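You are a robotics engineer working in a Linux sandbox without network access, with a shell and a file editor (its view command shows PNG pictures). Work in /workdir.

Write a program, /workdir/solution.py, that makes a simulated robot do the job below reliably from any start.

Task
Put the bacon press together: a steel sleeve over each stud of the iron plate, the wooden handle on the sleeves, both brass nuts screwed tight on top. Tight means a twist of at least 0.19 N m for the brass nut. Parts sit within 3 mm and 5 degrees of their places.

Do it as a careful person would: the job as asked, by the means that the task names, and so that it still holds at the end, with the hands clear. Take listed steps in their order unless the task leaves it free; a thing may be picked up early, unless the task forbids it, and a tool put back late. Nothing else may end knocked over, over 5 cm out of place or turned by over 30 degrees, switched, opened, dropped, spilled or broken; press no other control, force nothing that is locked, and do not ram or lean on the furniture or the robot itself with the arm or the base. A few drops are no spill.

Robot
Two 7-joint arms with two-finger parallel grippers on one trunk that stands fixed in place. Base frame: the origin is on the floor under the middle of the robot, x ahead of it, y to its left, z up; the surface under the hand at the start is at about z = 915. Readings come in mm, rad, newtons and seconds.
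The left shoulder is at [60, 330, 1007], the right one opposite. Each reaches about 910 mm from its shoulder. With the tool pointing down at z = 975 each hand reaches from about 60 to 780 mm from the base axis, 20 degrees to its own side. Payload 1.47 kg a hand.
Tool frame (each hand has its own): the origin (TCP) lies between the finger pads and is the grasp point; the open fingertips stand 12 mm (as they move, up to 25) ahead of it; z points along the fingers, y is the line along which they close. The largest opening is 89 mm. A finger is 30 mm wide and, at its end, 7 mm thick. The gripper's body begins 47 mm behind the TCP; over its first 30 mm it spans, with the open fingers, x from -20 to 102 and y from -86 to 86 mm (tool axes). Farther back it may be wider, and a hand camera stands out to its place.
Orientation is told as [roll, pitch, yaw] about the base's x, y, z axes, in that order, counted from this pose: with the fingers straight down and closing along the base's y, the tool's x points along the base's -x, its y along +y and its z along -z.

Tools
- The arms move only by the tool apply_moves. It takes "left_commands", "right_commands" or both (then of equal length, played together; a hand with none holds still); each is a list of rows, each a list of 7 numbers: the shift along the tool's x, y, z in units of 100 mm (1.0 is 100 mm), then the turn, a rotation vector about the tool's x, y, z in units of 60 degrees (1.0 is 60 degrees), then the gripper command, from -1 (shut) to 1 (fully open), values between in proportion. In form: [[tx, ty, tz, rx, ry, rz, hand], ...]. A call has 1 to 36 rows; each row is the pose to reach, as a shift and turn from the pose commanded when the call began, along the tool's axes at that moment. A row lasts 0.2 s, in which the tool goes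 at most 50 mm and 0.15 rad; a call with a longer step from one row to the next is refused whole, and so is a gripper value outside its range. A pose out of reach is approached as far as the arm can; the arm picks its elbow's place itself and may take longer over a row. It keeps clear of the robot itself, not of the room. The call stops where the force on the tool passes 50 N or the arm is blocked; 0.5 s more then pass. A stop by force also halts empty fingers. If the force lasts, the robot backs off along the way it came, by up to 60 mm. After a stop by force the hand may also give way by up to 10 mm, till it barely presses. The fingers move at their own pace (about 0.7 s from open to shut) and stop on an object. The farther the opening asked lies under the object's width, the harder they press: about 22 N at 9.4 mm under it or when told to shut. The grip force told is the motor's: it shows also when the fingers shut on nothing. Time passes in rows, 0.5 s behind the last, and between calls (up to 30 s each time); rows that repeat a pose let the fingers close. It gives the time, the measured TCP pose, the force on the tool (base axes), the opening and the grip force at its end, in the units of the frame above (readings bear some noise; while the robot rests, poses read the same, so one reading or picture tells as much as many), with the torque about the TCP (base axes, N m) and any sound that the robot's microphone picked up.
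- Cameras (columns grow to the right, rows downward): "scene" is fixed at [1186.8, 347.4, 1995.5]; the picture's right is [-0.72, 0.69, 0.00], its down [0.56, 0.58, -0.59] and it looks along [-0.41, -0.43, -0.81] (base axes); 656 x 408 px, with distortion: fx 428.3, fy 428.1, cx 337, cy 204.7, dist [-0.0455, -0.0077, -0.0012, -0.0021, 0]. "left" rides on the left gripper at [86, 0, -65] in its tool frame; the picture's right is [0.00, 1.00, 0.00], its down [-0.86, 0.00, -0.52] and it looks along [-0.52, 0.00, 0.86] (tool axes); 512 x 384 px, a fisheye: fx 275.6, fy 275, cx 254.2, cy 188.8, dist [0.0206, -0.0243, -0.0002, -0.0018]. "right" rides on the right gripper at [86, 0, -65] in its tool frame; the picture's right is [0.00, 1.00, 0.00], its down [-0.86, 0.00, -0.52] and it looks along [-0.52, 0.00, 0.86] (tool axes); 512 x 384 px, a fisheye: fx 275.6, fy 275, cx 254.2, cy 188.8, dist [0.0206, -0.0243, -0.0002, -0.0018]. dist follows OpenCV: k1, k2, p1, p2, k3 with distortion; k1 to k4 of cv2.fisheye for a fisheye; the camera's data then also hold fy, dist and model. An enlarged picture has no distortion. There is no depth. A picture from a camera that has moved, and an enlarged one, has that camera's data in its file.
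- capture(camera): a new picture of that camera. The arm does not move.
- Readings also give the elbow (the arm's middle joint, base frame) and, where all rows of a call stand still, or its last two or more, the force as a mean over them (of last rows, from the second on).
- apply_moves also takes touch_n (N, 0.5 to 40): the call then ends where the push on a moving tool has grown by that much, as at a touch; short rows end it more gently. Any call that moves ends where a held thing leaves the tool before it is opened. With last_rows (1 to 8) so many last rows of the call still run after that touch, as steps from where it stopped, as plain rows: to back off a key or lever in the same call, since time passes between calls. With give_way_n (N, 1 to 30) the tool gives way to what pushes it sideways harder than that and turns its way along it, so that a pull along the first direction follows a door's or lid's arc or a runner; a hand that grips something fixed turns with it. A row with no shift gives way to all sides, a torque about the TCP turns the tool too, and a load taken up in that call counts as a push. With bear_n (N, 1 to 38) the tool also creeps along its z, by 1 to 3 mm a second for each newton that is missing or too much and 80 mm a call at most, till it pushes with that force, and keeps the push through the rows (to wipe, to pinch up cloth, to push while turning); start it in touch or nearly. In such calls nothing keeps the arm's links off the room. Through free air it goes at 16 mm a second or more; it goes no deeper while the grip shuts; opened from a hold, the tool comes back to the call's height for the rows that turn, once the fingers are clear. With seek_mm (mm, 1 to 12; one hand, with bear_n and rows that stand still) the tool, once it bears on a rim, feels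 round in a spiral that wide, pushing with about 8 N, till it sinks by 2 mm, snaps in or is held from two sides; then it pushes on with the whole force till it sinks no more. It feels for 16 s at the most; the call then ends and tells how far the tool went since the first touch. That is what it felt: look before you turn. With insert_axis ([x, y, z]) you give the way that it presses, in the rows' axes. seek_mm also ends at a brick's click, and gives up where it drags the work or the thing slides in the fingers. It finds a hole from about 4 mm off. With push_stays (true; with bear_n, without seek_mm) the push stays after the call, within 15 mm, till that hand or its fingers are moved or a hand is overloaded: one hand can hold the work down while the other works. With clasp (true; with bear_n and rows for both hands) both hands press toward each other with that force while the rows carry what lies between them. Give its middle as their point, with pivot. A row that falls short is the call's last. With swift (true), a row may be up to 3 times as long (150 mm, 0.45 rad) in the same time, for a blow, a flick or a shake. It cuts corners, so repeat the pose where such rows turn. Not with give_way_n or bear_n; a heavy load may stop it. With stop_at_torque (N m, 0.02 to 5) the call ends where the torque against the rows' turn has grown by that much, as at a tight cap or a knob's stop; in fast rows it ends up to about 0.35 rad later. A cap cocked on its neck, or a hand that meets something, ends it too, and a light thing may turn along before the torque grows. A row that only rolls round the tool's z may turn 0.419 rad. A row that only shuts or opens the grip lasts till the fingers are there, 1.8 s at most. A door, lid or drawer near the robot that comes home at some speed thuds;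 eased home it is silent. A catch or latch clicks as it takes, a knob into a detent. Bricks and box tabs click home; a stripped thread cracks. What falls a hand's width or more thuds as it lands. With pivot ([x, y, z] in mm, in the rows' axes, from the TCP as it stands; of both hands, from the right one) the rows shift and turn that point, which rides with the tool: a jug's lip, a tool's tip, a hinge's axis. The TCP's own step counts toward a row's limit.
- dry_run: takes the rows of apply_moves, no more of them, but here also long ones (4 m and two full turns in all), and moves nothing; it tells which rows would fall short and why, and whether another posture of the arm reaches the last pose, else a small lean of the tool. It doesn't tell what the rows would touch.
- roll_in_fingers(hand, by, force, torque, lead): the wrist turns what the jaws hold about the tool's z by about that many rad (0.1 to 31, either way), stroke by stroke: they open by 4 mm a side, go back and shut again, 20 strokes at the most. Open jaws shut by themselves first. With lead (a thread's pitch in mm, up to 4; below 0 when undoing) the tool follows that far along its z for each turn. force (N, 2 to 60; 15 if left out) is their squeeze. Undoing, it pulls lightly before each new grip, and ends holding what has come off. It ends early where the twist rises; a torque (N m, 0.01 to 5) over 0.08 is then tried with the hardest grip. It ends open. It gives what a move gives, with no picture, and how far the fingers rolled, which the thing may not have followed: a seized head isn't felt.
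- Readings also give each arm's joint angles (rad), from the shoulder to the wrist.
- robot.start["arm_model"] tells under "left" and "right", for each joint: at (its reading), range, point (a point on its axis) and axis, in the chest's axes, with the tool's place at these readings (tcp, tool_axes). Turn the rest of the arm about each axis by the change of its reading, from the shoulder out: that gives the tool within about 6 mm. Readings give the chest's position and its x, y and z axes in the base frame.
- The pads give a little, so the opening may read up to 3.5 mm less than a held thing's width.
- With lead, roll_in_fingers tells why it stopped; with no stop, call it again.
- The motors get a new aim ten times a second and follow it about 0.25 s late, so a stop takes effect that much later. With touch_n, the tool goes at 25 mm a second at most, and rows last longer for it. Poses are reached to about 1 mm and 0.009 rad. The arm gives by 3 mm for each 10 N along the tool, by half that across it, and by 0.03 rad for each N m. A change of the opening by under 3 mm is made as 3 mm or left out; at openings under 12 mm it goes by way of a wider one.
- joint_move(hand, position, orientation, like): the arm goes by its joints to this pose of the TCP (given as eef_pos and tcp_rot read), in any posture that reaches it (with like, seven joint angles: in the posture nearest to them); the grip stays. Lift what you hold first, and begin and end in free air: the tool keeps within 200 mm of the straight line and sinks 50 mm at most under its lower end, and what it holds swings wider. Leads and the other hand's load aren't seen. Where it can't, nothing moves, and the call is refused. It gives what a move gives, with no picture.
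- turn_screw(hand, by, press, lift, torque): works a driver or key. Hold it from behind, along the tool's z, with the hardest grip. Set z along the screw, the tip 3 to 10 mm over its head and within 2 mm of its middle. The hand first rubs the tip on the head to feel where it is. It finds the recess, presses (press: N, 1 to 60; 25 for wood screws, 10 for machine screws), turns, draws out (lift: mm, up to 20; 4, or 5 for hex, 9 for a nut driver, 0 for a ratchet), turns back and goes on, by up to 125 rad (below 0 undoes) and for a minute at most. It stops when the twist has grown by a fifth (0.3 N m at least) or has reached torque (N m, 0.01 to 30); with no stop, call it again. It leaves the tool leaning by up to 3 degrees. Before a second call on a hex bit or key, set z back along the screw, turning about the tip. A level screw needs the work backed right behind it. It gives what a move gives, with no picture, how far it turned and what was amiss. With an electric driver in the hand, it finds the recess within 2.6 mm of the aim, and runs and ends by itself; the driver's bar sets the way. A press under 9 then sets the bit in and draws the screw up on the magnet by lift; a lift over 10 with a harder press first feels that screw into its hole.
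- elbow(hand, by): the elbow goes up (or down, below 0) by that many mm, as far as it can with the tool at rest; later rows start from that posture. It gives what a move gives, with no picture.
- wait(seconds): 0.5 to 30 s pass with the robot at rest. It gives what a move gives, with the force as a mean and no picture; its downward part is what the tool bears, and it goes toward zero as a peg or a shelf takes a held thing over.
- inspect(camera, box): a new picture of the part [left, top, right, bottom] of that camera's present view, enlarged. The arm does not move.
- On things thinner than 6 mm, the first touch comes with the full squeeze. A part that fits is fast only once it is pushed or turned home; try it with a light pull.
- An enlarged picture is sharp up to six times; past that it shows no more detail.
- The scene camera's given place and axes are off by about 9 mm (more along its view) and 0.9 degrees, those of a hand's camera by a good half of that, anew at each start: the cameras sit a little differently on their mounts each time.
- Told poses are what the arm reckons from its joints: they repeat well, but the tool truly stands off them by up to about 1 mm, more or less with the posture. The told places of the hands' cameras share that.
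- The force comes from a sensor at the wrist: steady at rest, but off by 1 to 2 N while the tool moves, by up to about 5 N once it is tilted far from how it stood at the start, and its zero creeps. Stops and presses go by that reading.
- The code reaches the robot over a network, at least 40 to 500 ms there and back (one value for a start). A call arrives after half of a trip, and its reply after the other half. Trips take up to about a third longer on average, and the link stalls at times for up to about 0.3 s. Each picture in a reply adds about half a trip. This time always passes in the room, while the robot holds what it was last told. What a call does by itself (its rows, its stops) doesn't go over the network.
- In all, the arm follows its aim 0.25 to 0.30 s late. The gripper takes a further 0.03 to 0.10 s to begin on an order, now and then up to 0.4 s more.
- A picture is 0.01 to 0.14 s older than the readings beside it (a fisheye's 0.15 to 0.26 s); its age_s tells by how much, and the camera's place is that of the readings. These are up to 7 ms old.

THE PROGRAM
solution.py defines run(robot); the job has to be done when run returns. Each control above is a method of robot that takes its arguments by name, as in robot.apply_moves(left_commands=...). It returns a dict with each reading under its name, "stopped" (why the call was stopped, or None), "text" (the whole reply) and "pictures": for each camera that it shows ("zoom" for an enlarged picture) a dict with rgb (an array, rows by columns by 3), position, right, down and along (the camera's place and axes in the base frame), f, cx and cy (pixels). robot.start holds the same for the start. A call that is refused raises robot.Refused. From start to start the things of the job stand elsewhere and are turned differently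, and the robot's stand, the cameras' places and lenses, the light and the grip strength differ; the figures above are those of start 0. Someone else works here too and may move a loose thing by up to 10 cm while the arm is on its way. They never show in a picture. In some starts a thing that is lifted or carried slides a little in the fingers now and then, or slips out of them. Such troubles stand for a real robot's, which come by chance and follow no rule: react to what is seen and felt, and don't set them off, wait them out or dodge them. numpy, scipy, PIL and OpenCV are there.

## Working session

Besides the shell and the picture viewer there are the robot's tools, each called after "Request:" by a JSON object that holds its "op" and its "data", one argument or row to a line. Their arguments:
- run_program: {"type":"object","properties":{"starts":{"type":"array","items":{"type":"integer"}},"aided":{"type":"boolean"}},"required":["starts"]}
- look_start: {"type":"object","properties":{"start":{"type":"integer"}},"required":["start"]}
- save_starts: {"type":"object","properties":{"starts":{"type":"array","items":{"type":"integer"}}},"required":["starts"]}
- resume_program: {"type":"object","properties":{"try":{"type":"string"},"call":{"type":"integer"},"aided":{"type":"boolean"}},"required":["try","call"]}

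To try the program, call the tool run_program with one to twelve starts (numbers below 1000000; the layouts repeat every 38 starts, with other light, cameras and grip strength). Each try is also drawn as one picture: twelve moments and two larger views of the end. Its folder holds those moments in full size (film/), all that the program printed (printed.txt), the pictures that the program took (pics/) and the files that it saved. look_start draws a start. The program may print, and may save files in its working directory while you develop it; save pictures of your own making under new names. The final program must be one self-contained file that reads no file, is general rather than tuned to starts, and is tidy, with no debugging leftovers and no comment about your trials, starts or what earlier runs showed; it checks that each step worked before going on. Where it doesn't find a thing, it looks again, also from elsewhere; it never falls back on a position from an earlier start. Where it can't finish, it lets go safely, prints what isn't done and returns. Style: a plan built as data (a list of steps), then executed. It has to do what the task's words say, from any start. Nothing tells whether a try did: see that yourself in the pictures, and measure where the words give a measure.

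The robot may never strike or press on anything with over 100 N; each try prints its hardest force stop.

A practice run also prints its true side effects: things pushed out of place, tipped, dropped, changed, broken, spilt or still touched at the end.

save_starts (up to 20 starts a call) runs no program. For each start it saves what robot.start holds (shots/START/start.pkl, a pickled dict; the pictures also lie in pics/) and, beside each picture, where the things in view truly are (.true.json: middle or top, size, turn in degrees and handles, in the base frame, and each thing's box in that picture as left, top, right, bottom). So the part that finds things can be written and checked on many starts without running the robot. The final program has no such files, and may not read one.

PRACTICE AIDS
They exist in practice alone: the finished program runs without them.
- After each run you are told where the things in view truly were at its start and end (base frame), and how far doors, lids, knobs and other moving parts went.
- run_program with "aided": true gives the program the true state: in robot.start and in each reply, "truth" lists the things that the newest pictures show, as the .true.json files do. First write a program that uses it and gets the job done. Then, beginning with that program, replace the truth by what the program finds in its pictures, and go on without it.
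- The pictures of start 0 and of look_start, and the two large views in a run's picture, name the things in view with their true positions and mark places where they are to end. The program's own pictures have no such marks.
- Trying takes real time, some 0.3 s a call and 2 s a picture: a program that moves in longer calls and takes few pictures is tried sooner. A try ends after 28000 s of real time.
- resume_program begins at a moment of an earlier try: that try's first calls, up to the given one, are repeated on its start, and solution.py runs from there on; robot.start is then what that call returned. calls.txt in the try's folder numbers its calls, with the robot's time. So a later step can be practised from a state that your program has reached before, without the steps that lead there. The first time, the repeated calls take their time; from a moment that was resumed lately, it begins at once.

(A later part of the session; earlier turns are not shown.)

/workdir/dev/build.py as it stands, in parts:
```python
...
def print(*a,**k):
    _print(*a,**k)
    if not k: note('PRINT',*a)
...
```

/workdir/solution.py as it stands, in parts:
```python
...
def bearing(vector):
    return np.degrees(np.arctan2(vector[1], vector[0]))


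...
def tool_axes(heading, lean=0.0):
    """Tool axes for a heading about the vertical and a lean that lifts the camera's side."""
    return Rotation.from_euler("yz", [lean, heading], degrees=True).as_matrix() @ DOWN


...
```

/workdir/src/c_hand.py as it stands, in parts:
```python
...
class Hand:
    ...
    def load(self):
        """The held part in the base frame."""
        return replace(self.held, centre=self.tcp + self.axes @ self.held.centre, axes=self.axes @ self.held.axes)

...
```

```bash
cd /workdir && cat src/d_job.py
```

```text
# The job

STATIONS = [("left", [390.0, 190.0, 1190.0], 0.0), ("right", [390.0, -190.0, 1190.0], 0.0),
            ("left", [570.0, 170.0, 1170.0], 5.0), ("right", [570.0, -170.0, 1170.0], -5.0),
            ("left", [520.0, 0.0, 1150.0], 90.0), ("right", [520.0, 0.0, 1150.0], -90.0),
            ("left", [520.0, 360.0, 1170.0], 30.0), ("right", [520.0, -360.0, 1170.0], -30.0)]
CALIBRATION_VIEWS = [(50.0, 0.0, [40.0, 0.0, 190.0]), (50.0, 0.0, [0.0, 0.0, 110.0]),
                     (110.0, 0.0, [10.0, 45.0, 110.0]), (110.0, 0.0, [10.0, -45.0, 110.0]),
                     (180.0, 0.0, [0.0, 0.0, 110.0]), (180.0, 25.0, [0.0, 0.0, 120.0]),
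                     (180.0, 0.0, [60.0, 0.0, 110.0]), (240.0, 0.0, [0.0, 0.0, 110.0])]
ROLLS = [(12.0, 0.3), (12.0, 0.3), (12.0, 0.3), (6.0, 0.3), (4.0, 0.26), (6.0, 0.26), (12.0, 0.23)]
CARRY_STEP = 18.0


class Scene:
    """What is known of the counter: the plate, which of its seats are filled, the loose parts and the bare places."""

    def __init__(self, filled=()):
        self.plate, self.filled, self.loose = None, set(filled), []
        self.bare = np.zeros(Chart.GROUND.shape[:2], bool)

    def mounted(self, kind):
        return sum(other is kind for other, _ in self.filled)

    def missing(self, kind):
        return kind.count > self.mounted(kind) + sum(thing.kind is kind for thing in self.loose)

    def seats(self, kind):
        offsets = [] if not self.plate else [STUD_OFFSET, -STUD_OFFSET] if kind.round else [0.0]
        return [Thing(kind, self.plate.centre + offset * self.plate.axes[:, 0], self.plate.axes).at(kind.seat)
                for offset in offsets]

    def free_seats(self, kind):
        return [seat for index, seat in enumerate(self.seats(kind)) if (kind, index) not in self.filled]

    def known(self, kind):
        return ([seat for index, seat in enumerate(self.seats(kind)) if (kind, index) in self.filled]
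                + [thing for thing in self.loose if thing.kind is kind])

    def fill(self, part):
        """Count a part as mounted if it is at a seat."""
        for index, seat in enumerate(self.seats(part.kind)):
            if part.upright and apart(part.centre, seat.centre) < 14.0 and abs(part.centre[2] - seat.centre[2]) < 12.0:
                self.filled.add((part.kind, index))
                return True
        return False

    def over_plate(self, point):
        return self.plate and (np.abs((point - self.plate.centre) @ self.plate.axes)[:2] < [86.0, 54.0]).all()

    def floor(self, point):
        return COUNTER + PLATE.height if self.over_plate(point) else COUNTER

    def rested(self, view, part):
        """A part whose height was judged by its size, set on the surface that is near its underside."""
        for floor in (self.floor(part.centre), HANDLE_TOP):
            if abs(part.centre[2] - part.depth - floor) < 0.03 * (view.place[2] - floor):
                return view.slid_to(part, floor + part.depth)
        return part

    def standing(self, apart_from=None):
        """Points that fill everything known to stand above the plate's top."""
        clouds = [thing.cloud() for kind in PARTS for thing in self.known(kind) if thing is not apart_from]
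        studs = [np.linspace(seat.at(COUNTER).centre, seat.at(STUD_TIP).centre, 16) for seat in self.seats(SLEEVE)]
        return np.vstack(clouds + studs + [np.zeros((1, 3))])

    def obstacles(self, part):
        return np.vstack([self.standing(part)] + ([] if self.over_plate(part.centre) else [self.plate.cloud()]))

    def spots(self, kind):
        """Places on bare counter where a part may be set down, the handiest first."""
        free = Chart.GROUND[::15, ::15][Chart.shrunk(self.bare, kind.length / 2 + 30.0)[::15, ::15]]
        nearest = sorted(free, key=lambda place: apart(place, [430.0, 0.0]))[:12]
        return [Thing(kind, place, np.eye(3)).at(COUNTER + kind.height / 2) for place in nearest]


class Job:
    def __init__(self, robot):
        self.robot = robot
        self.hands = {side: Hand(robot, side) for side in ("left", "right")}
        self.scene, self.stale = Scene(), True
        self.refuge, self.blocked = None, []

    def use(self, hand):
        for other in self.hands.values():
            if other is not hand:
                other.park()
        hand.withdraw()
        return hand

    # Looking round

    def survey(self):
        """Look from one station after another until everything is accounted for."""
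        scene = Scene(self.scene.filled)
        for station in STATIONS:
            self.scan(scene, *station)
            if scene.plate and not any(scene.missing(kind) for kind in PARTS):
                break
        note('survey', [(t.kind.name, t.centre, round(t.score, 2), t.upright) for t in [scene.plate] + scene.loose if t], 'filled', [(k.name, i) for k, i in scene.filled])  #D
        if not scene.plate:
            raise Mishap("the plate is nowhere to be seen")
        self.scene, self.stale = scene, False

    def scan(self, scene, side, tcp, heading):
        hand = self.use(self.hands[side])
        hand.go(np.array(tcp), tool_axes(heading), opening=0.0)
        view = hand.capture()
        chart = Chart(view, hand.sees(Chart.GROUND))
        scene.bare |= chart.bare
        scene.plate = scene.plate or self.find_plate(view, chart)
        for kind in PARTS:
            if scene.missing(kind) and (scene.plate or not scene.filled):
                self.find_parts(scene, hand, view, chart, kind)

    def find_plate(self, view, chart):
        """The plate, with its ends named as before."""
        way = self.scene.plate.axes[:, 0] if self.scene.plate else np.array([0.0, 1.0, 0.0])
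        for guess in chart.patches(PLATE):
            plate = view.fit(guess.at(COUNTER + PLATE.height / 2), level(PLATE, 16.0, 6.0), 2.0)
            note('  plate', plate.centre, plate.score, plate.support)  #D
            if plate.score > 1.4:
                return plate if plate.axes[:, 0] @ way > 0.0 else replace(plate, axes=yawed(180.0) @ plate.axes)
        return None

    def find_parts(self, scene, hand, view, chart, kind):
        """Look closely at each place where a picture hints at a part, and at the seats of the part last handled."""
        if kind is SLEEVE:
            specks = [speck for speck in chart.specks() if not view.hides(scene.standing(), speck.centre)][:14]
            guesses = [view.recognise(speck, [scene.floor(speck.centre)], 18.0, 1.5) for speck in specks]
            note('  specks', [(g.centre[:2].round(), round(g.score, 2), round(g.support, 2), g.upright) for g in guesses if g.score > 0.5])  #D
            guesses = sorted((guess for guess in guesses if guess.score > 0.55), key=lambda guess: -guess.support)[:6]
            guesses = [replace(guess, axes=np.eye(3)) for guess in guesses]
        else:
            guesses = chart.patches(kind)
        if self.refuge and self.refuge.kind is kind:
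            guesses += [seat for seat in scene.free_seats(kind) if hand.sees(seat.cloud()).all()]
        floors = [COUNTER - 18.0, kind.seat - kind.height / 2 + 10.0]
        for guess in guesses:
            if scene.missing(kind) and not any(view.hides(thing.cloud(), guess.centre) for thing in scene.known(kind)):
                close = hand.look(guess, 25.0)
                found = close.recognise(guess, floors, 15.0, 0.9 if kind.round else 1.8)
                note('  found', kind.name, found.centre, round(found.score, 2), round(found.support, 2), found.upright, truth(found))  #D
                if found.credible and not scene.fill(found):
                    found = scene.rested(close, found)
                    if all(apart(found.centre, other.centre) > 17.0 for other in scene.known(kind)):
                        scene.loose.append(found)

    def calibrate(self, side):
        """Find how the camera sits on a hand from views of one round part."""
        hand, scene = self.hands[side], Scene()
        for station in (station for station in STATIONS if station[0] == side):
            self.scan(scene, *station)
            marks = [thing for thing in scene.loose if thing.kind.round and thing.upright]
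            if marks:
                break
        else:
            raise Mishap(f"the {side} camera sees no round part")
        mark = min(marks, key=lambda thing: abs(apart(thing.centre, hand.shoulder) - 430.0))
        face = UP * mark.kind.height / 2
        mark, top = mark.at(COUNTER + face[2]), COUNTER + mark.kind.height
        sightings, stands, misses = [], [], []
        for heading, lean, offset in CALIBRATION_VIEWS:
            axes = tool_axes(hand.azimuth(mark.centre) + hand.sign * heading, lean)
            hand.go(hand.drawn_in(mark.centre + face - axes @ offset, axes), axes)
            span, reading = 20.0 if len(sightings) < 2 else 10.0, hand.tcp - hand.bias
            view = hand.look(mark, span + 4.0)
            stands.append((hand.axes, view.lens["position"] - reading))
            found = view.fit(mark, level(mark.kind, span) + [view.nearer(mark, span)], 0.7)
            if found.score > SURE:
                sightings.append((view, view.project(found.centre + face)))
                hand.fix, point, misses = bundle(sightings, np.r_[mark.centre[:2], top])
                mark = replace(mark, centre=point - face)
        hand.align(stands)
        note('calibrated', side, mark.kind.name, mark.centre, hand.fix[:3], np.degrees(hand.fix[3:]), len(sightings), np.std(misses), 'mount', hand.mount, 'bias', hand.bias)  #D
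        if len(sightings) < 6 or np.std(misses) > 0.6:
            hand.fix = np.zeros(6)
            raise Mishap(f"the {side} camera's views do not agree")

    # Fetching and fitting a part

    def fit(self, kind, number):
        """See to it that so many parts of a kind are on the studs."""
        for _ in range(4):
            if self.stale:
                self.survey()
            if self.scene.mounted(kind) >= number:
                return
            self.stale = True
            hand, part, grip, target = self.choose(kind)
            to_seat = target.centre[2] == kind.seat
            self.refuge = replace(part, axes=grip.axes @ grip.held.axes) if to_seat else target
            self.pick(hand, part, grip)
            if to_seat:
                self.mount(hand, target)
                self.scene.loose.remove(part)
                self.stale = False
            else:
                self.set_down(hand, target)
                hand.unwind()
        raise Mishap(f"the {kind.name} is not on the studs")

    def choose(self, kind):
        """The easiest way to bring a part to a seat, or else to a spot from where that can be done."""
        ways = [way for part in self.scene.loose if part.kind is kind
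                for hand in self.hands.values() for way in self.ways(hand, part)]
        if not ways:
            raise Mishap(f"no {kind.name} is in sight and within reach")
        cost, *way = min(ways, key=lambda way: way[0])
        note('choose', kind.name, 'cost', round(cost, 1), way[0].side, way[1].centre, 'hd', round(bearing(way[2].axes[:, 1]) - 90), 'lean', way[2].lean, '->', way[3].centre, round(bearing(way[3].axes[:, 0])))  #D
        return way

    def ways(self, hand, part):
        """Each grip and target that a hand can manage with a part, after its cost."""
        obstacles, routes = self.scene.obstacles(part), {}
        for grip in grips_on(part):
            lifted = grip.tcp + carried(part).centre - part.centre
            poses = [(tcp, grip.axes) for tcp in (grip.tcp, hand.backed_off(grip.tcp, grip.axes), lifted)]
            cost = hand.strain(poses) + abs(grip.lean) / 12.0
            if cost == np.inf:
                continue
            cost += crowding(grip.tcp, grip.axes, part.kind, obstacles)
            cost += 6.0 * sum(apart(grip.tcp, tcp) < 25.0 and abs(grip.axes[:, 1] @ axes[:, 1]) > 0.85
                              for tcp, axes in self.blocked)
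            if grip.lean not in routes:
                routes[grip.lean] = self.routes(hand, grip.held, part.upright, obstacles)
            for extra, target in routes[grip.lean]:
                swing = hand.wrist_at(*pose_for(grip.held, target)) - hand.wrist_at(grip.tcp, grip.axes)
                extra += abs(swing) / 150.0 + apart(part.centre, target.centre) / 400.0
                yield cost + extra, hand, part, grip, target

    def routes(self, hand, held, to_seat, obstacles):
        """Costs and targets for a held part: free seats if it may go there, and else spots on the counter."""
        kind, routes = held.kind, []
        for seat in self.scene.free_seats(kind) if to_seat else []:
            for yaw in np.arange(0.0, 360.0, 20.0 if kind.round else 180.0):
                target = replace(seat, axes=yawed(yaw) @ seat.axes)
                routes.append((hand.strain([pose_for(held, t) for t in (target, carried(target))]), target))
        if all(cost == np.inf for cost, _ in routes):
            for spot in self.scene.spots(kind):
                for yaw in np.arange(0.0, 360.0, 30.0):
                    target = replace(spot, axes=yawed(yaw))
                    cost = hand.strain([pose_for(held, t) for t in (target, carried(target))])
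                    if cost < np.inf:
                        cost += crowding(*pose_for(held, target), kind, obstacles)
                        routes.append((10.0 + cost + apart(spot.centre, [430.0, 0.0]) / 50.0, target))
        return sorted((route for route in routes if route[0] < np.inf), key=lambda route: route[0])[:24]

    def pick(self, hand, part, grip):
        """Look at a part from close by, take it and lift it."""
        kind = part.kind
        self.use(hand).go(hand.backed_off(grip.tcp, grip.axes), grip.axes, opening=opening_for(kind))
        view, turning = hand.look(part, 16.0), [] if part.upright else [spin(UP, 15.0, 10.0)]
        part = view.fit(part, level(kind, 12.0, 5.0) + turning + [view.nearer(part, 10.0)], 0.7 if kind.round else 1.4)
        note(' hover', part.centre, part.score, part.support, truth(part))  #D
        if not part.credible:
            raise Mishap(f"the {kind.name} is no longer where it was")
        part = self.scene.rested(view, part)
        grip = max(grips_on(part), key=lambda other: np.trace(other.axes.T @ grip.axes))
        touched = hand.move(grip.tcp - grip.axes[:, 2] * (kind.bite + 8.0), grip.axes, step=20.0, rest=0)
        touched = touched or hand.move(grip.tcp, grip.axes, step=2.5, touch_n=4.0)
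        if touched and np.linalg.norm(hand.tcp - grip.tcp) > 3.0:
            self.blocked.append((grip.tcp, grip.axes))
            raise Mishap(f"the fingers met something on their way to the {kind.name}")
        hand.set_opening(0.0)
        if abs(hand.width - kind.width + 1.0) > 3.0:
            raise Mishap(f"the fingers did not close on the {kind.name}")
        gripped = replace(part, axes=grip.axes @ grip.held.axes)
        if part.upright:
            seen = hand.look(gripped, 8.0).fit(gripped, level(kind, 4.0, 2.0), 0.4)
            note(' gripped', (seen.centre - part.centre) @ hand.axes, seen.score, seen.support, 'in hand', (seen.centre - hand.tcp) @ hand.axes)  #D
            gripped = seen if seen.score > SURE else gripped
        hand.take(gripped)
        hand.go(hand.tcp + carried(part).centre - part.centre, hand.axes, step=CARRY_STEP)

    def check_hold(self, hand):
        """Measure again how the part lies in the fingers."""
        view = hand.look(hand.load(), 12.0)
        part, across = hand.load(), hand.axes[:, 1]
        seen = view.fit(part, level(part.kind, 1.0, 0.5), 0.3)
        note(' hold', (seen.centre - part.centre) @ hand.axes, seen.score, part.score)  #D
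        if np.linalg.norm(seen.centre - part.centre) > 0.5 or seen.score < 0.75 * part.score:
            size = max(part.kind.length, part.kind.height)
            freedoms = [shift(np.cross(across, unit(view.place - part.centre)), 12.0), shift(across, 0.0),
                        view.nearer(part, 10.0), spin(across, size / 3.0, 25.0)]
            slid = view.fit(view.fit(part, freedoms, 0.7), [(twist, 0.6) for twist, _ in freedoms], 0.3)
            note(' slid', (slid.centre - part.centre) @ hand.axes, np.degrees(Rotation.from_matrix(part.axes.T @ slid.axes).as_rotvec()), slid.score, truth(slid))  #D
            seen = max(seen, slid, key=lambda thing: thing.score)
        if seen.score < FAINT:
            raise Mishap(f"the {part.kind.name} cannot be made out in the fingers")
        hand.take(seen)

    def mount(self, hand, seat):
        """Put the held part over the stud or studs, lower it to its seat and see that it stays there."""
        kind = seat.kind
        for _ in range(3):
            seat = self.aim(hand, seat)
            if self.lower(hand, seat):
                break
            hand.raise_load()
        else:
            raise Mishap(f"the {kind.name} does not go down on the stud")
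        hand.release()
        seen = hand.look(seat, 10.0).fit(seat, level(kind, 3.0, 2.0), 0.5 if kind.round else 1.0)
        note(' confirm', seen.centre - seat.centre, seen.score, seen.support, truth(seen))  #D
        if seen.score < FAINT or not self.scene.fill(seen):
            raise Mishap(f"the {kind.name} is not to be seen at its seat")

    def aim(self, hand, seat):
        """The seat as this hand's camera finds it from close by, beside the part that it holds."""
        kind = seat.kind
        tcp, axes = pose_for(hand.held, carried(seat))
        across = axes[:, 1]
        back = unit(np.cross(across, UP))
        asides = [tcp + 22.0 * back] if kind.round else [tcp + 42.0 * back + s * 40.0 * across for s in (1, -1)]
        aside = max(asides, key=lambda place: hand.slack(place, axes))
        hand.go(hand.drawn_in(aside, axes), axes, step=CARRY_STEP)
        tips = []
        for offset in [0.0] if kind.round else [STUD_OFFSET, -STUD_OFFSET]:
            guess = Thing(STUD, seat.centre + offset * seat.axes[:, 0], np.eye(3)).at(STUD_TIP)
            stud = hand.look(guess, 10.0).fit(guess, level(STUD, 11.0), 0.45)
            note(' stud', stud.centre - guess.centre, stud.score, stud.support)  #D
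            if stud.score < SURE:
                raise Mishap("the stud is not where it was")
            tips.append(stud.centre)
        note(' spacing', apart(tips[0], tips[-1]))  #D
        self.check_hold(hand)
        axes = seat.axes if kind.round else yawed(bearing(tips[0] - tips[1]))
        return Thing(kind, np.mean(tips, axis=0), axes).at(kind.seat)

    def lower(self, hand, seat):
        """Thread the held part on by feel; tells whether it came to rest on its seat."""
        kind = seat.kind
        home, axes = pose_for(hand.held, seat)
        rim = home + UP * (STUD_TIP - kind.seat + kind.height / 2)
        hand.settle(rim + UP * 4.0, axes)
        note(' over', hand.tcp - rim)  #D
        if hand.move(rim - UP * 4.5, axes, step=0.8, touch_n=4.0) and hand.tcp[2] > rim[2] - 3.0:
            note(' TOUCHED', hand.tcp - rim)  #D
            down = [float(value) for value in -hand.axes[2]]
            hand.rows([np.zeros(6)] * 3, bear_n=6.0, seek_mm=2.5, insert_axis=down)
            note(' SOUGHT', hand.tcp - rim)  #D
            if hand.tcp[2] > rim[2] - 3.0:
                return False
        for above, step, push in ((5.0, 4.0, 9.0), (-3.0, 0.8, 5.0)):
            if hand.tcp[2] > home[2] + above + 0.5:
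                hand.move(np.r_[hand.tcp[:2], home[2] + above], step=step, touch_n=push)
        note(' seat depth', hand.tcp - home)  #D
        return hand.tcp[2] < home[2] + 2.5

    def set_down(self, hand, target):
        """Stand the held part on what is beneath a target."""
        hand.go(*pose_for(hand.held, carried(target)), step=CARRY_STEP)
        tcp, axes = pose_for(hand.held, target)
        if not hand.move(tcp + UP * 14.0, axes, step=5.0, touch_n=5.0):
            hand.move(tcp - UP * 6.0, axes, step=1.0, touch_n=3.5)
        note(' set down', hand.tcp - tcp)  #D
        hand.release()

    # Screwing a nut tight

    def tighten(self, index):
        """Run a nut down until the wrist feels the twist, and see that it then sits on the handle."""
        if self.stale:
            self.survey()
        self.stale = True
        seat = self.scene.seats(NUT)[index]
        hand = self.use(min(self.hands.values(), key=lambda hand: apart(hand.shoulder, seat.centre)))
        heading = hand.azimuth(seat.centre) + hand.sign * 166.0
        nut = self.view_nut(hand, seat, heading)
        tcp, axes = hand.rolling_pose(nut, heading)
        hand.go(hand.drawn_in(hand.backed_off(tcp, axes), axes), axes, step=15.0)
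        if hand.move(tcp, axes, step=3.0, touch_n=4.0):
            raise Mishap("the fingers met something on their way to the nut")
        for angle, twist in ROLLS:
            if hand.roll(nut, angle, twist):
                break
            nut = self.measure_nut(hand, nut, 6.0)
        else:
            raise Mishap("the nut does not come tight")
        hand.set_opening(opening_for(NUT))
        hand.withdraw()
        if self.view_nut(hand, nut, heading).centre[2] - NUT.height / 2 > HANDLE_TOP + 3.0:
            raise Mishap("the nut is stuck above the handle")
        self.stale = False

    def view_nut(self, hand, guess, heading):
        """Measure a nut on its stud from nearly straight above."""
        axes = tool_axes(heading)
        hand.go(hand.drawn_in(guess.at(NUT.seat).centre - axes @ [60.0, 0.0, 56.0], axes), axes,
                opening=opening_for(NUT))
        return self.measure_nut(hand, guess, 13.0)

    def measure_nut(self, hand, guess, span):
        view = hand.look(guess, span + 4.0)
        nut = view.fit(guess, level(NUT, span) + [view.nearer(guess, 0.7 * span)], 0.6)
        note(' nut', nut.centre, nut.score, nut.support, truth(nut))  #D
        if nut.score < SURE:
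            raise Mishap("no nut is to be seen on the stud")
        return nut

    # Ending

    def let_go(self):
        """Set down what a hand still holds and draw the hands back."""
        self.stale = True
        for hand in self.hands.values():
            if hand.held:
                hand.raise_load()
                self.set_down(hand, self.refuge)
            if np.linalg.norm(hand.tcp - hand.home) > 10.0:
                hand.set_opening(max(hand.width, opening_for(HANDLE)))
                hand.withdraw()
                hand.unwind()

    def clear(self):
        for hand in self.hands.values():
            hand.park()

    def attempt(self, title, action, *arguments):
        """Try a step, and try it again after each mishap; tells whether it is done."""
        note('==', title)  #D
        for _ in range(TRIES):
            try:
                action(self, *arguments)
                return True
            except (Mishap, self.robot.Refused) as trouble:
                print(f"{title}: {trouble}")
            try:
                self.let_go()
            except (Mishap, self.robot.Refused) as trouble:
                print(f"letting go: {trouble}")
        return False


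def bundle(sightings, guess):
    """A camera's offset on its mount, the place of a point of known height that it saw, and each view's miss."""
    def misses(values):
        point = guess + values[6:]
        return np.ravel([(view.correct(values[:6]).project(point) - pixel) / view.scale(point)
                         for view, pixel in sightings])

    def residuals(values):
        return np.r_[misses(values) / 0.2, values / [4.0, 4.0, 8.0, 0.007, 0.007, 0.007, 30.0, 30.0, 0.5]]

    values = least_squares(residuals, np.zeros(9), x_scale=[1, 1, 1, 0.01, 0.01, 0.01, 1, 1, 1]).x
    return values[:6], guess + values[6:], misses(values)


TRIES = 6
PLAN = [
    ("calibrate the left camera", Job.calibrate, "left"),
    ("calibrate the right camera", Job.calibrate, "right"),
    ("find the plate and the parts", Job.survey),
    ("put a sleeve over the first stud", Job.fit, SLEEVE, 1),
    ("put a sleeve over the second stud", Job.fit, SLEEVE, 2),
    ("put the handle on the sleeves", Job.fit, HANDLE, 1),
    ("put the first nut on", Job.fit, NUT, 1),
    ("put the second nut on", Job.fit, NUT, 2),
    ("screw the first nut tight", Job.tighten, 0),
    ("screw the second nut tight", Job.tighten, 1),
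]


def run(robot):
    job, undone = Job(robot), list(PLAN)
    while undone and job.attempt(*undone[0]):
        undone.pop(0)
    job.attempt("take the hands clear", Job.clear)
    if undone:
        print("Not done: " + "; ".join(step[0] for step in undone))
    else:
        print("The press is assembled and both nuts are tight.")
```

```bash
cd /workdir && ls runs | tail -20 && cat runs/021_start7/printed.txt | head -20 && grep -n "PRINT" -B12 -A8 runs/021_start7/log.txt | head -120
```

```text
019_start0
019_start13
019_start3
019_start8
020_start0
021_start0
021_start1
021_start13
021_start14
021_start18
021_start19
021_start2
021_start24
021_start27
021_start6
021_start7
021_start8
022_start7
023_start7
024_start1
put the handle on the sleeves: the left arm fell short of a pose
The press is assembled and both nuts are tight.
109- 387    mv l 4 {} [531.92 137.87 966.  ] w 46.0 0.0 F [0.1 0.2 0.4] T [-0.03  0.02  0.01] None
110- 391    mv l 11 {'touch_n': 4.0} [532.42 137.57 943.7 ] w 46.0 0.0 F [-0.2  0.2  0.3] T [-0.03 -0.02  0.01] None
111- 394    mv l 5 {} [532.32 137.57 943.6 ] w 28.1 27.5 F [-0.2  0.1  0.4] T [-0.03 -0.03  0.01] None
112- 396  gripped [-0.23 -0.85 -0.  ] 1.62 0.93 in hand [-0.62 -0.42 19.41]
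113- 400    mv l 7 {} [ 532.22  137.07 1035.2 ] w 28.1 27.9 F [-0.3  0.  -0.5] T [ 0.01 -0.05  0.  ] None
114- 404    mv l 9 {} [ 522.22    7.57 1032.9 ] w 28.1 28.0 F [-0.2  0.2 -0.3] T [-0.03 -0.02  0.01] None
115- 407  stud [0.48 0.46 0.  ] 1.57 0.99
116- 409  stud [0.43 0.68 0.  ] 1.55 0.84
117- 409  spacing 89.82
118- 411  hold [0.04 0.   0.  ] 1.57 1.62
119- 414    mv l 5 {} [ 539.82  -40.53 1026.6 ] w 28.1 27.0 F [ 0.   0.1 -0.5] T [-0.01  0.    0.01] None
120- 415    mv l 2 {} [ 538.92  -41.23 1025.8 ] w 28.1 27.9 F [ 0.   0.  -0.5] T [0.   0.01 0.01] None
121: 415 PRINT put the handle on the sleeves: the left arm fell short of a pose
122- 417    mv l 2 {} [ 539.92  -39.53 1029.5 ] w 28.1 27.8 F [ 0.   0.2 -0.2] T [-0.02 -0.01  0.01] None
123- 422    mv l 11 {} [ 529.12  138.17 1034.2 ] w 28.1 27.5 F [ 0.  -0.2 -0.4] T [0.03 0.   0.02] None
124- 429    mv l 17 {'touch_n': 5.0} [530.02 137.17 957.1 ] w 28.1 27.9 F [-0.1  0.  -0.4] T [ 0.   -0.01  0.01] None
125- 436    mv l 21 {'touch_n': 3.5} [530.72 137.67 945.  ] w 28.1 27.8 F [0.  0.  0.2] T [0.09 0.01 0.03] stopped in row 16 (left hand): the force on the tool changed by as much as was asked; the commanded pose now lies on the row's line, as far along as the tool got
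126- 436  set down [ 0.46 -0.4   1.59]
127- 438    mv l 5 {} [530.82 137.57 945.  ] w 46.0 0.0 F [-0.1 -0.2  0.1] T [ 0.04 -0.01  0.02] None
128- 441    mv l 11 {} [ 531.12  137.27 1036.1 ] w 46.0 0.2 F [ 0.2 -0.1  0. ] T [0.01 0.02 0.01] None
129- 443    mv l 5 {} [ 531.12  137.37 1035.9 ] w 46.0 0.0 F [0.1 0.  0. ] T [0.01 0.01 0.01] None
--
248-1075    mv r 2 {} [ 523.4  -88.2 1011.2] w 43.7 0.1 F [ 0.2 -0.1 -0.1] T [0.03 0.03 0.01] None
249-1143  roll 12.0 0.3 [ 0.03 -0.22 21.15] [0.009, 0.009, 2.414] 12.01 5 None
250-1145  nut [523.38 -88.16 987.62] 2.3 1.74 ('TRUE', array([ 0.38, -0.16, -0.38]), 0, 17.0)
251-1146    mv r 2 {} [ 523.3  -87.5 1010.5] w 44.1 0.1 F [-0.6  0.  -0.3] T [ 0.02 -0.1   0.  ] None
252-1147    mv r 2 {} [ 523.3  -88.5 1010.5] w 44.1 0.1 F [-0.1  0.2 -0.4] T [-0.03 -0.01  0.  ] None
253-1178  roll 6.0 0.3 [ 0.72 -0.14 22.68] [-0.009, 0.002, -2.171] 1.92 3 the twist at the wrist rose to the torque asked for
254-1179    mv r 5 {} [ 524.1  -88.4 1010.3] w 43.7 0.0 F [-0.2  0.1 -0.3] T [ 0.   -0.03  0.  ] None
255-1180    mv r 4 {} [ 524.1  -88.5 1035. ] w 43.7 0.2 F [-0.1 -0.2 -0.2] T [ 0.04 -0.01  0.  ] None
256-1182    mv r 3 {} [ 478.6 -127.9 1049.3] w 43.7 0.0 F [ 0.   0.1 -0.2] T [ 0.   -0.01  0.  ] None
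257-1184  nut [523.22 -88.52 987.64] 1.8 1.48 ('TRUE', array([ 0.22, -0.52,  0.64]), 0, -107.0)
258-1184 == take the hands clear
259-1187    mv r 11 {} [ 250.4 -420.6 1169.1] w 43.7 0.2 F [ 0.2  0.  -0.7] T [0.01 0.02 0.  ] None
260:1187 PRINT The press is assembled and both nuts are tight.
261-1187 cpu 34.79
```

```bash
cd /workdir && ls dev && cat dev/e11.py && python - <<'E'
import pickle
s=pickle.load(open('shots/0/start.pkl','rb'))
import pprint
pprint.pprint(s['arm_model'])
print([k for k in s])
E
nproc
```

```text
base.py
build.py
c1.py
cam.py
core.py
dat.py
e1.py
e10.py
e11.py
e2.py
e3.py
e4.py
e5.py
e6.py
e7.py
e8.py
e9.py
fits.pkl
fits.py
montage.py
old
p1.py
see.py
t1.py
t10.py
t11.py
t12.py
t13.py
t14.py
t15.py
t16.py
t17.py
t18.py
t19.py
t2.py
t20.py
t3.py
t4.py
t5.py
t6.py
t7.py
t8.py
t9.py
v1.py
v2.py
import numpy as np
H='right'
def run(robot):
    def mv(rz,g,n=3,**k):
        m=max(1,int(abs(rz)/7))
        rows=[[0,0,0,0,0,rz/60*min(1,(i+1)/m),g] for i in range(m+n-1)]
        return robot.apply_moves(**{H+'_commands':rows},**k)
    def nut():
        r=robot.capture(camera=H)
        return [(t['centre'][2],t['yaw']) for t in r['truth'] if 'nut' in t['name'] or 'iron' in t['name']]
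    def show(tag,r):
        print(tag,'yaw',round(np.degrees(r[H+'_tcp_rot'][2]),1),'F',r[H+'_ft_force'],'Tz',r[H+'_torque'][2],'j7',r[H+'_joint angles'][6],nut(),flush=True)
    show('open',mv(0,0.0,3))
    show('back',mv(-100,0.0,3))
    show('shut',mv(0,-1,5))
    show('turn',mv(80,-1,3))
    for i in range(16):
        show('turn',mv(4,-1,3))
    show('open',mv(0,0.0,4))
    show('shut',mv(0,-1,5))
    for i in range(8):
        show('undo',mv(-4,-1,3))
    show('open',mv(0,0.0,4))
{'left': {'at': [1.27165,
                 -0.4297,
                 -0.50615,
                 1.62909,
                 -0.21537,
                 1.88688,
                 -2.40297],
          'axis': [[0.0, 0.0, -1.0],
                   [0.9556, 0.2947, 0.0],
                   [0.1228, -0.3981, -0.9091],
                   [0.7059, 0.6789, -0.202],
                   [-0.7035, 0.6391, -0.3108],
                   [0.6721, 0.7405, 0.0013],
                   [-0.0008, -0.0009, 1.0]],
          'point': [[60.0, 330.0, 0.0],
                    [60.0, 330.0, 0.0],
                    [24.0, 446.7, 266.4],
                    [60.6, 414.3, 285.5],
                    [295.2, 223.4, 463.9],
                    [295.2, 223.4, 463.9],
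                    [351.6, 172.4, 366.9]],
          'range': [[-3.05433, 3.05433],
                    [-2.02458, 2.05949],
                    [-3.05433, 3.05433],
                    [-0.05236, 3.15905],
                    [-3.05433, 3.05433],
                    [-1.65806, 3.10669],
                    [-3.05433, 3.05433]],
          'slides': [False, False, False, False, False, False, False],
          'tcp': [351.7, 172.5, 217.1],
          'tool_axes': [[-1.0, -0.0016, -0.0008],
                        [-0.0016, 1.0, 0.0009],
                        [0.0008, 0.0009, -1.0]]},
 'right': {'at': [0.98018,
                  -0.27279,
                  -0.30526,
                  1.64724,
                  -0.08203,
                  1.75598,
                  -2.47069],
           'axis': [[0.0, 0.0, 1.0],
                    [-0.8306, 0.5569, 0.0],
                    [-0.15, -0.2237, 0.963],
                    [-0.631, 0.7716, 0.081],
                    [0.7704, 0.6109, 0.1826],
                    [-0.6214, 0.7835, 0.0004],
                    [-0.0014, -0.0006, -1.0]],
           'point': [[60.0, -330.0, 0.0],
                     [60.0, -330.0, 0.0],
                     [16.1, -395.5, 282.2],
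                     [56.0, -364.3, 295.7],
                     [312.8, -168.8, 434.1],
                     [312.8, -168.8, 434.1],
                     [372.2, -121.7, 337.0]],
           'range': [[-3.05433, 3.05433],
                     [-2.02458, 2.05949],
                     [-3.05433, 3.05433],
                     [-0.05236, 3.15905],
                     [-3.05433, 3.05433],
                     [-1.65806, 3.10669],
                     [-3.05433, 3.05433]],
           'slides': [False, False, False, False, False, False, False],
           'tcp': [372.0, -121.8, 187.2],
           'tool_axes': [[-1.0, 0.0005, 0.0014],
                         [0.0005, 1.0, -0.0006],
                         [-0.0014, -0.0006, -1.0]]}}
['stopped', 'text', 't', 'left_eef_pos', 'left_tcp_rot', 'left_ft_force', 'left_torque', 'left_grip_width', 'left_finger_force', 'left_joint angles', 'left_elbow', 'right_eef_pos', 'right_tcp_rot', 'right_ft_force', 'right_torque', 'right_grip_width', 'right_finger_force', 'right_joint angles', 'right_elbow', 'chest position', 'chest axes', 'pictures', 'arm_model']
2
```

```bash
cd /workdir && head -c 1500 runs/021_start7/calls.txt; echo; cat runs/022_start7/printed.txt | head -60; echo ----; cat runs/023_start7/printed.txt | head -60; cat dev/e10.py
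```

```text
1 3.5 s apply_moves
2 5.0 s apply_moves
3 5.2 s capture
4 6.6 s inspect
5 7.6 s inspect
6 8.8 s inspect
7 12.5 s inspect
8 13.1 s inspect
9 15.6 s apply_moves
10 15.8 s inspect
11 17.9 s apply_moves
12 18.2 s inspect
13 21.7 s apply_moves
14 22.0 s inspect
15 23.9 s apply_moves
16 24.1 s inspect
17 27.4 s apply_moves
18 27.7 s inspect
19 29.8 s apply_moves
20 30.0 s inspect
21 32.1 s apply_moves
22 33.3 s apply_moves
23 33.6 s inspect
24 36.7 s apply_moves
25 37.0 s inspect
26 42.1 s apply_moves
27 45.7 s apply_moves
28 46.0 s capture
29 47.3 s inspect
30 48.3 s inspect
31 48.8 s inspect
32 53.5 s inspect
33 54.1 s inspect
34 55.1 s inspect
35 56.1 s inspect
36 57.1 s inspect
37 58.0 s inspect
38 60.4 s apply_moves
39 60.7 s inspect
40 62.8 s apply_moves
41 63.1 s inspect
42 66.6 s apply_moves
43 66.9 s inspect
44 68.8 s apply_moves
45 69.1 s inspect
46 72.4 s apply_moves
47 72.7 s inspect
48 74.8 s apply_moves
49 75.0 s inspect
50 77.1 s apply_moves
51 77.4 s inspect
52 80.5 s apply_moves
53 80.8 s inspect
54 85.3 s apply_moves
55 88.9 s apply_moves
56 89.2 s capture
57 90.5 s inspect
58 91.5 s inspect
59 92.6 s inspect
60 96.4 s inspect
61 96.9 s inspect
62 100.9 s apply_moves
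63 103.8 s apply_moves
64 104.0 s inspect
65 105.8 s apply_moves
66 109.2 s apply_moves
67 111.4 s apply_moves
68 111.6 s inspect
69 114.0 s apply_moves
70 116.4 s apply_moves
71 116.7 s inspect
72 117.2 s inspect
73 118.8 s apply_moves
74 120.0 s apply_moves
75 123.2 s apply_moves
76 127.2 s apply_mo
t: 193.9
left_eef_pos: [540.3, -42.3, 1025.8]
left_tcp_rot: [-0.007, 0.005, 1.126]
left_ft_force: [0.0, 0.0, -0.5]
left_torque: [0.0, 0.01, 0.01]
left_grip_width: 28.1
left_finger_force: 27.4
left_joint angles: [3.056, -0.997, -1.588, 1.173, -1.028, 1.761, -0.878]
left_elbow: [310.0, 299.0, 1165.1]
left hand out of reach, approached as far as the arm can: row 1 (row 1: joint 1 at its end (1 is at the shoulder); short by 6.0 mm and 0.0 rad)
right_eef_pos: [250.2, -420.8, 1167.1]
right_tcp_rot: [0.002, 0.008, -1.567]
right_ft_force: [0.1, 0.2, -0.1]
right_torque: [-0.02, 0.02, 0.01]
right_grip_width: 35.5
right_finger_force: 0.0
right_joint angles: [0.689, -1.018, -0.428, 2.066, -0.394, 2.014, -1.295]
right_elbow: [-99.1, -490.1, 1201.0]
left joints allow a turn about the tool's z of: [2.094, -3.84]
chest position: [-0.1, -0.1, 1007.0]
chest axes: [[1.0, 0.0, 0.0], [0.0, 1.0, 0.0001], [0.0, -0.0001, 1.0]]
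{'left': {'at': [1.19049, -0.36739, -0.46618, 1.52594, -0.17401, 1.9415, -2.45341], 'range': [[-3.05433, 3.05433], [-2.02458, 2.05949], [-3.05433, 3.05433], [-0.05236, 3.15905], [-3.05433, 3.05433], [-1.65806, 3.10669], [-3.05433, 3.05433]], 'point': [[60.0, 330.0, 0.0], [60.0, 330.0, 0.0], [20.9, 427.7, 273.4], [59.1, 395.9, 290.3], [292.9, 221.1, 485.5], [292.9, 221.1, 485.5], [351.6, 172.9, 388.6]], 'axis': [[0.0, 0.0, -1.0], [0.9285, 0.3713, 0.0], [0.1334, -0.3336, -0.9333], [0.6737, 0.7211, -0.1615], [-0.7201, 0.5917, -0.3624], [0.6349, 0.7726, -0.0001], [0.0, 0.0001, 1.0]], 'slides': [False, False, False, False, False, False, False], 'tcp': [351.6, 172.9, 238.8], 'tool_axes': [[-1.0, -0.0003, 0.0], [-0.0003, 1.0, -0.0001], [0.0, -0.0001, -1.0]]}, 'right': {'at': [0.97494, -0.28397, -0.2995, 1.68791, -0.0836, 1.72491, -2.46755], 'range': [[-3.05433, 3.05433], [-2.02458, 2.05949], [-3.05433, 3.05433], [-0.05236, 3.15905], [-3.05433, 3.05433], [-1.65806, 3.10669], [-3.05433, 3.05433]], 'point': [[60.0, -330.0, 0.0], [60.0, -330.0, 0.0], [13.9, -398.0, 281.3], [53.8, -366.8, 295.3], [313.0, -168.1, 424.3], [313.0, -168.1, 424.3], [372.4, -120.6, 327.3]], 'axis': [[0.0, 0.0, 1.0], [-0.8277, 0.5612, 0.0], [-0.1572, -0.2319, 0.9599], [-0.632, 0.7706, 0.0827], [0.7721, 0.6167, 0.1538], [-0.6241, 0.7813, 0.0001], [0.0002, 0.0002, -1.0]], 'slides': [False, False, False, False, False, False, False], 'tcp': [372.4, -120.6, 177.5], 'tool_axes': [[-1.0, 0.0001, -0.0002], [0.0001, 1.0, 0.0002], [0.0002, 0.0002, -1.0]]}}
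left hand would fall short: row 1, 2, 3, 4 (row 1: joint 1 at its end (1 is at the shoulder); short by 4.0 mm and 0.0 rad; another posture of the arm reaches the last pose)
t: 195.4
left_eef_pos: [540.6, -42.1, 1025.9]
left_tcp_rot: [-0.005, 0.005, 1.126]
left_ft_force: [-0.1, -0.2, -0.6]
left_torque: [0.03, -0.01, 0.01]
left_grip_width: 28.1
left_finger_force: 27.8
left_joint angles: [3.06, -0.972, -1.623, 1.173, -0.995, 1.742, -0.888]
left_elbow: [307.0, 297.9, 1169.9]
left hand out of reach, approached as far as the arm can: row 1
right_eef_pos: [250.2, -420.7, 1167.1]
right_tcp_rot: [0.0, 0.008, -1.567]
right_ft_force: [0.1, 0.3, -0.1]
right_torque: [-0.04, 0.03, 0.01]
right_grip_width: 35.5
right_finger_force: 0.0
right_joint angles: [0.689, -1.018, -0.428, 2.066, -0.394, 2.014, -1.295]
right_elbow: [-99.1, -490.1, 1201.0]
chest position: [-0.1, -0.1, 1007.0]
chest axes: [[1.0, 0.0, 0.0], [0.0, 1.0, 0.0], [0.0, 0.0, 1.0]]
left hand would fall short: row 1, 2, 3, 4 (row 1: joint 1 at its end (1 is at the shoulder); short by 4.0 mm and 0.0 rad; another posture of the arm reaches the last pose)
t: 196.8
left_eef_pos: [540.4, -42.2, 1025.8]
left_tcp_rot: [-0.005, 0.005, 1.126]
left_ft_force: [0.0, 0.0, -0.6]
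left_torque: [0.0, 0.0, 0.01]
left_grip_width: 28.1
left_finger_force: 27.7
left_joint angles: [3.058, -1.0, -1.583, 1.171, -1.033, 1.765, -0.876]
left_elbow: [311.2, 298.1, 1165.0]
left hand out of reach, approached as far as the arm can: row 1
right_eef_pos: [250.1, -420.7, 1167.1]
right_tcp_rot: [0.0, 0.008, -1.567]
right_ft_force: [0.1, 0.3, 0.1]
right_torque: [-0.05, 0.02, 0.01]
right_grip_width: 35.5
right_finger_force: 0.1
----
mv [-15, 12, 10] [525.7, -30.2, 1035.5] [2.979, -0.969, -1.543, 1.262, -0.998, 1.758, -0.85] [306.0, 316.9, 1173.9] []
elbow -30 [525.8, -30.3, 1035.8] [3.011, -1.138, -1.335, 1.241, -1.215, 1.908, -0.791] [324.9, 312.9, 1141.1] []
elbow -30 [525.7, -30.3, 1035.8] [3.058, -1.262, -1.171, 1.232, -1.388, 2.032, -0.761] [336.2, 305.1, 1115.0] []
elbow -30 [525.8, -30.2, 1035.9] [3.058, -1.262, -1.173, 1.232, -1.386, 2.03, -0.761] [336.1, 305.0, 1116.2] ['left hand out of reach, approached as far as the arm can: row 1']
mv [15, -12, 0] [539.8, -39.6, 1036.4] [3.06, -0.983, -1.583, 1.154, -1.018, 1.778, -0.881] [308.1, 298.0, 1169.0] []
mv [15, -12, 0] [541.7, -39.3, 1035.8] [3.065, -0.986, -1.585, 1.143, -1.021, 1.78, -0.887] [308.1, 297.0, 1168.1] ['left hand out of reach, approached as far as the arm can: row 1 (row 1: joint 1 at its end (1 is at the shoulder); short by 9.0 mm and 0.0 rad)']
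mv [15, -12, 0] [542.8, -39.4, 1036.6] [3.068, -0.986, -1.588, 1.136, -1.021, 1.782, -0.881] [308.0, 296.2, 1167.9] ['left hand out of reach, approached as far as the arm can: row 1 (row 1: joint 1 at its end (1 is at the shoulder); short by 9.0 mm and 0.0 rad)']
mv [15, -12, 0] [544.0, -39.1, 1037.0] [3.06, -0.988, -1.583, 1.143, -1.021, 1.773, -0.883] [308.0, 298.1, 1168.1] ['left hand out of reach, approached as far as the arm can: row 1 (row 1: joint 1 at its end (1 is at the shoulder); short by 9.0 mm and 0.0 rad)']
elbow -30 [544.2, -38.9, 1036.9] [3.06, -0.988, -1.583, 1.143, -1.021, 1.773, -0.883] [308.0, 298.1, 1168.1] ['left hand out of reach, approached as far as the arm can: row 1']
elbow -30 [544.2, -38.9, 1036.9] [3.06, -0.988, -1.583, 1.143, -1.021, 1.773, -0.883] [308.0, 298.1, 1168.1] ['left hand out of reach, approached as far as the arm can: row 1']
mv [-60, 48, 0] [484.3, 9.7, 1036.9] [2.717, -0.969, -1.374, 1.562, -0.956, 1.717, -0.752] [296.0, 380.0, 1182.0] []
mv [-60, 48, 0] [423.8, 56.8, 1036.1] [2.447, -1.007, -1.171, 1.869, -0.908, 1.709, -0.658] [273.1, 445.2, 1180.9] []
mv [-60, 48, 0] [364.1, 104.8, 1036.6] [2.232, -1.093, -0.979, 2.112, -0.85, 1.745, -0.581] [246.0, 498.1, 1168.1] []
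elbow 60 [363.9, 104.8, 1036.2] [2.03, -0.862, -0.976, 2.145, -0.679, 1.555, -0.742] [189.0, 493.0, 1220.0] []
elbow 60 [364.0, 104.8, 1036.1] [1.632, -0.55, -0.798, 2.182, -0.386, 1.363, -1.012] [104.9, 449.0, 1275.9] []
mv [60, -48, 0] [424.2, 56.9, 1036.9] [1.784, -0.204, -1.054, 1.944, -0.176, 1.288, -1.216] [111.9, 353.1, 1299.1] []
mv [60, -48, 0] [484.7, 9.1, 1035.6] [1.576, 0.323, -1.1, 1.63, 0.305, 1.356, -1.569] [105.8, 214.1, 1276.9] []
mv [60, -48, 0] [544.1, -38.5, 1036.2] [1.225, 0.63, -0.927, 1.196, 0.504, 1.525, -1.618] [166.0, 158.0, 1225.2] []
import numpy as np
from scipy.spatial.transform import Rotation
DOWN=np.diag([-1.,1,-1])
def run(robot):
    st=[robot.start]
    def show(tag,r):
        st[0]=r
        print(tag,r['left_eef_pos'],r['left_joint angles'],r['left_elbow'],[l for l in r['text'].splitlines() if 'reach' in l or 'elbow went' in l or 'stopped' in l],flush=True)
    def mv(d):
        A=Rotation.from_euler('xyz',st[0]['left_tcp_rot']).as_matrix()@DOWN
        way=np.array(d,float)@A/100; n=int(np.linalg.norm(d)/15)+1
        show(f'mv {d}',robot.apply_moves(left_commands=[[*map(float,way*min(1,k/n)),0,0,0,-1] for k in range(1,n+2)]))
    def el(b): show(f'elbow {b}',robot.elbow(hand='left',by=b))
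    mv([-15,12,10])
    el(-30); el(-30); el(-30)
    mv([15,-12,0]); mv([15,-12,0]); mv([15,-12,0]); mv([15,-12,0])
    el(-30); el(-30)
    mv([-60,48,0]); mv([-60,48,0]); mv([-60,48,0]);
    el(60);el(60)
    mv([60,-48,0]); mv([60,-48,0]); mv([60,-48,0])
```

```bash
cd /workdir && cat > dev/t21.py <<'E'
import pickle, numpy as np
from scipy.spatial.transform import Rotation as R
np.set_printoptions(precision=2,suppress=True,linewidth=200)
s=pickle.load(open('shots/0/start.pkl','rb'))
M=s['arm_model']['left']; chest=np.array([0,0,1007.])
def fk(q):
    T=np.eye(4); ax=[];pt=[]
    for i in range(7):
        a=np.array(M['axis'][i]);a/=np.linalg.norm(a);p=np.array(M['point'][i])
        ax.append(T[:3,:3]@a);pt.append(T[:3,:3]@p+T[:3,3])
        Q=np.eye(4);Q[:3,:3]=R.from_rotvec(a*(q[i]-M['at'][i])).as_matrix();Q[:3,3]=p-Q[:3,:3]@p
        T=T@Q
    tcp=T[:3,:3]@M['tcp']+T[:3,3]; A=T[:3,:3]@np.array(M['tool_axes']).T
    J=np.array([np.r_[np.cross(a,tcp-p)/1000,a] for a,p in zip(ax,pt)]).T
    return tcp+chest,A,J
def go(q,p,A=None,n=60):
    q=np.array(q,float);p0,A0,_=fk(q);A=A0 if A is None else A
    w=R.from_matrix(A@A0.T).as_rotvec()
    for k in range(1,n+1):
        for _ in range(2):
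            t,B,J=fk(q); e=np.r_[(p0+(np.array(p)-p0)*k/n-t)/1000,R.from_matrix(R.from_rotvec(w*k/n).as_matrix()@A0@B.T).as_rotvec()]
            q+=J.T@np.linalg.solve(J@J.T+1e-6*np.eye(6),e)
    return q
if __name__=='__main__':
    q=[1.632,-0.55,-0.798,2.182,-0.386,1.363,-1.012];print(fk(q)[0])
    for p,t in [([424.2,56.9,1036.9],[1.784,-0.204,-1.054,1.944,-0.176,1.288,-1.216]),([484.7,9.1,1035.6],[1.576,0.323,-1.1,1.63,0.305,1.356,-1.569]),([544.1,-38.5,1036.2],[1.225,0.63,-0.927,1.196,0.504,1.525,-1.618])]:
        q=go(q,p);print(q,t)
    q=[3.06,-0.988,-1.583,1.143,-1.021,1.773,-0.883]
    for p,t in [([484.3,9.7,1036.9],[2.717,-0.969,-1.374,1.562,-0.956,1.717,-0.752]),([423.8,56.8,1036.1],[2.447,-1.007,-1.171,1.869,-0.908,1.709,-0.658]),([364.1,104.8,1036.6],[2.232,-1.093,-0.979,2.112,-0.85,1.745,-0.581])]:
        q=go(q,p);print(q,t)
E
python dev/t21.py; python - <<'E'
import json,glob
import numpy as np
tops={}
for f in glob.glob('/workdir/shots/*/pics/*scene.true.json'):
    d=json.load(open(f))
    d=d if isinstance(d,list) else d.get('things',d)
    for t in d:
        tops.setdefault(t['name'],[]).append((t.get('centre') or t.get('top'),t.get('size')))
for k,v in tops.items():
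    c=np.array([x[0] for x in v],float); print(k,len(v),c.min(0),c.max(0),v[0][1])
E
```

```text
[ 363.92  105.03 1035.55]
[ 1.81 -0.21 -1.07  1.94 -0.18  1.29 -1.21] [1.784, -0.204, -1.054, 1.944, -0.176, 1.288, -1.216]
[ 1.59  0.33 -1.12  1.63  0.32  1.36 -1.58] [1.576, 0.323, -1.1, 1.63, 0.305, 1.356, -1.569]
[ 1.24  0.64 -0.96  1.19  0.53  1.54 -1.63] [1.225, 0.63, -0.927, 1.196, 0.504, 1.525, -1.618]
[ 2.71 -0.96 -1.38  1.56 -0.94  1.71 -0.76] [2.717, -0.969, -1.374, 1.562, -0.956, 1.717, -0.752]
[ 2.44 -0.99 -1.18  1.87 -0.89  1.7  -0.67] [2.447, -1.007, -1.171, 1.869, -0.908, 1.709, -0.658]
[ 2.22 -1.08 -0.98  2.12 -0.84  1.73 -0.59] [2.232, -1.093, -0.979, 2.112, -0.85, 1.745, -0.581]
cast iron press plate 28 [ 446. -149.  954.] [645.  90. 954.] [172.0, 108.0, 77.0]
steel sleeve 56 [ 302. -214.  933.] [701. 369. 933.] [18.0, 18.0, 36.0]
wooden press handle 28 [386.  42. 924.] [654. 309. 924.] [134.0, 28.0, 18.0]
brass nut 56 [ 305. -382.  922.] [771. 174. 922.] [26.0, 26.0, 15.0]
```

```bash
cd /workdir && cat > dev/t22.py <<'E'
import sys; sys.path.insert(0,'/workdir/dev'); sys.path.insert(0,'/workdir')
from t21 import *
import solution as S
rng=np.random.default_rng(0)
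sh=np.array([60,330,1007.])
az=lambda p:S.bearing(np.array(p)-sh)
def slack(tcp,axes):
    w=tcp-247*axes[:,2]-sh; al=w@axes[:,2]; return 648.8-np.hypot(al,np.linalg.norm(w-al*axes[:,2])-76)
def gow(q,p,wr,lean,wr0):
    p0=fk(q)[0]; legs=4; out=[]
    for k in range(1,legs+1):
        pk=p0+(p-p0)*k/legs; 
        h0=wr0+180+az(p0); h1=wr+180+az(p)
        q=go(q,pk,S.tool_axes(h0+(h1-h0)*k/legs,lean),n=6); out.append(q)
    return q,out
ready=np.array([390,190,1170.])
for name,like in [('up',[0.4,-0.3,0,1.6,0,1.8,-1.1]),('start',[1.27,-0.43,-0.5,1.63,-0.2,1.89,-0.83])]:
    q0=go(like,ready,S.tool_axes(90)); print(name,q0); wr0=90-az(ready)-180
    res=[]; rng=np.random.default_rng(0)
    while len(res)<120:
        p=np.array([rng.uniform(300,720),rng.uniform(-200,370),1030]); s=np.array([rng.uniform(440,650),rng.uniform(-190,130),1030])
        w1,w2=rng.uniform(-140,140,2); lean=rng.choice([0,0,0,10,20,30])
        A1=S.tool_axes(w1+180+az(p),lean);A2=S.tool_axes(w2+180+az(s),lean)
        if min(slack(p-[0,0,90],A1),slack(p,A1),slack(s,A2))<5: continue
        q,o1=gow(q0,p,w1,lean,wr0); e1=np.degrees(q[6])-w1
        q=go(go(q,p-[0,0,90],n=4),p,n=4)
        q,o2=gow(q,s,w2,lean,w1); e2=np.degrees(q[6])-w2
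        o=np.array(o1+o2); res.append([np.abs(o[:,0]).max(),np.abs(o[:,2]).max(),np.abs(o[:,4]).max(),e1,e2,lean])
    res=np.array(res); print(np.percentile(res,[0,5,50,95,100],axis=0)); print('lean0',np.percentile(res[res[:,5]==0],[0,50,100],axis=0))
E
time python dev/t22.py
```

```text
up [ 0.41 -0.34 -0.01  1.8  -0.    1.69 -1.17]
[[  0.27   0.01   0.01 -29.37 -24.8    0.  ]
 [  0.29   0.11   0.02 -16.32 -14.83   0.  ]
 [  0.56   0.37   0.22  -0.22   0.88  10.  ]
 [  1.04   1.27   0.67  17.15  14.09  30.  ]
 [  2.2    2.61   0.88  28.53  21.46  30.  ]]
lean0 [[ 0.28  0.01  0.01 -8.5  -8.79  0.  ]
 [ 0.6   0.23  0.1  -0.17  1.47  0.  ]
 [ 0.97  0.76  0.37  5.17 11.63  0.  ]]
start [ 1.25 -0.45 -0.6   1.79 -0.25  1.72 -0.91]
[[  0.82   0.39   0.15 -29.66 -34.93   0.  ]
 [  1.02   0.49   0.17 -15.79 -25.24   0.  ]
 [  1.2    0.73   0.37   3.73  -7.76  10.  ]
 [  1.89   1.74   0.84  19.7   13.78  30.  ]
 [  3.25   2.34   1.06  26.58  32.84  30.  ]]
lean0 [[  1.04   0.48   0.15 -15.75 -25.65   0.  ]
 [  1.23   0.78   0.35  -0.06  -7.63   0.  ]
 [  2.95   2.34   0.87  26.58  11.23   0.  ]]
real	0m10.496s
user	0m10.587s
sys	0m0.062s
```

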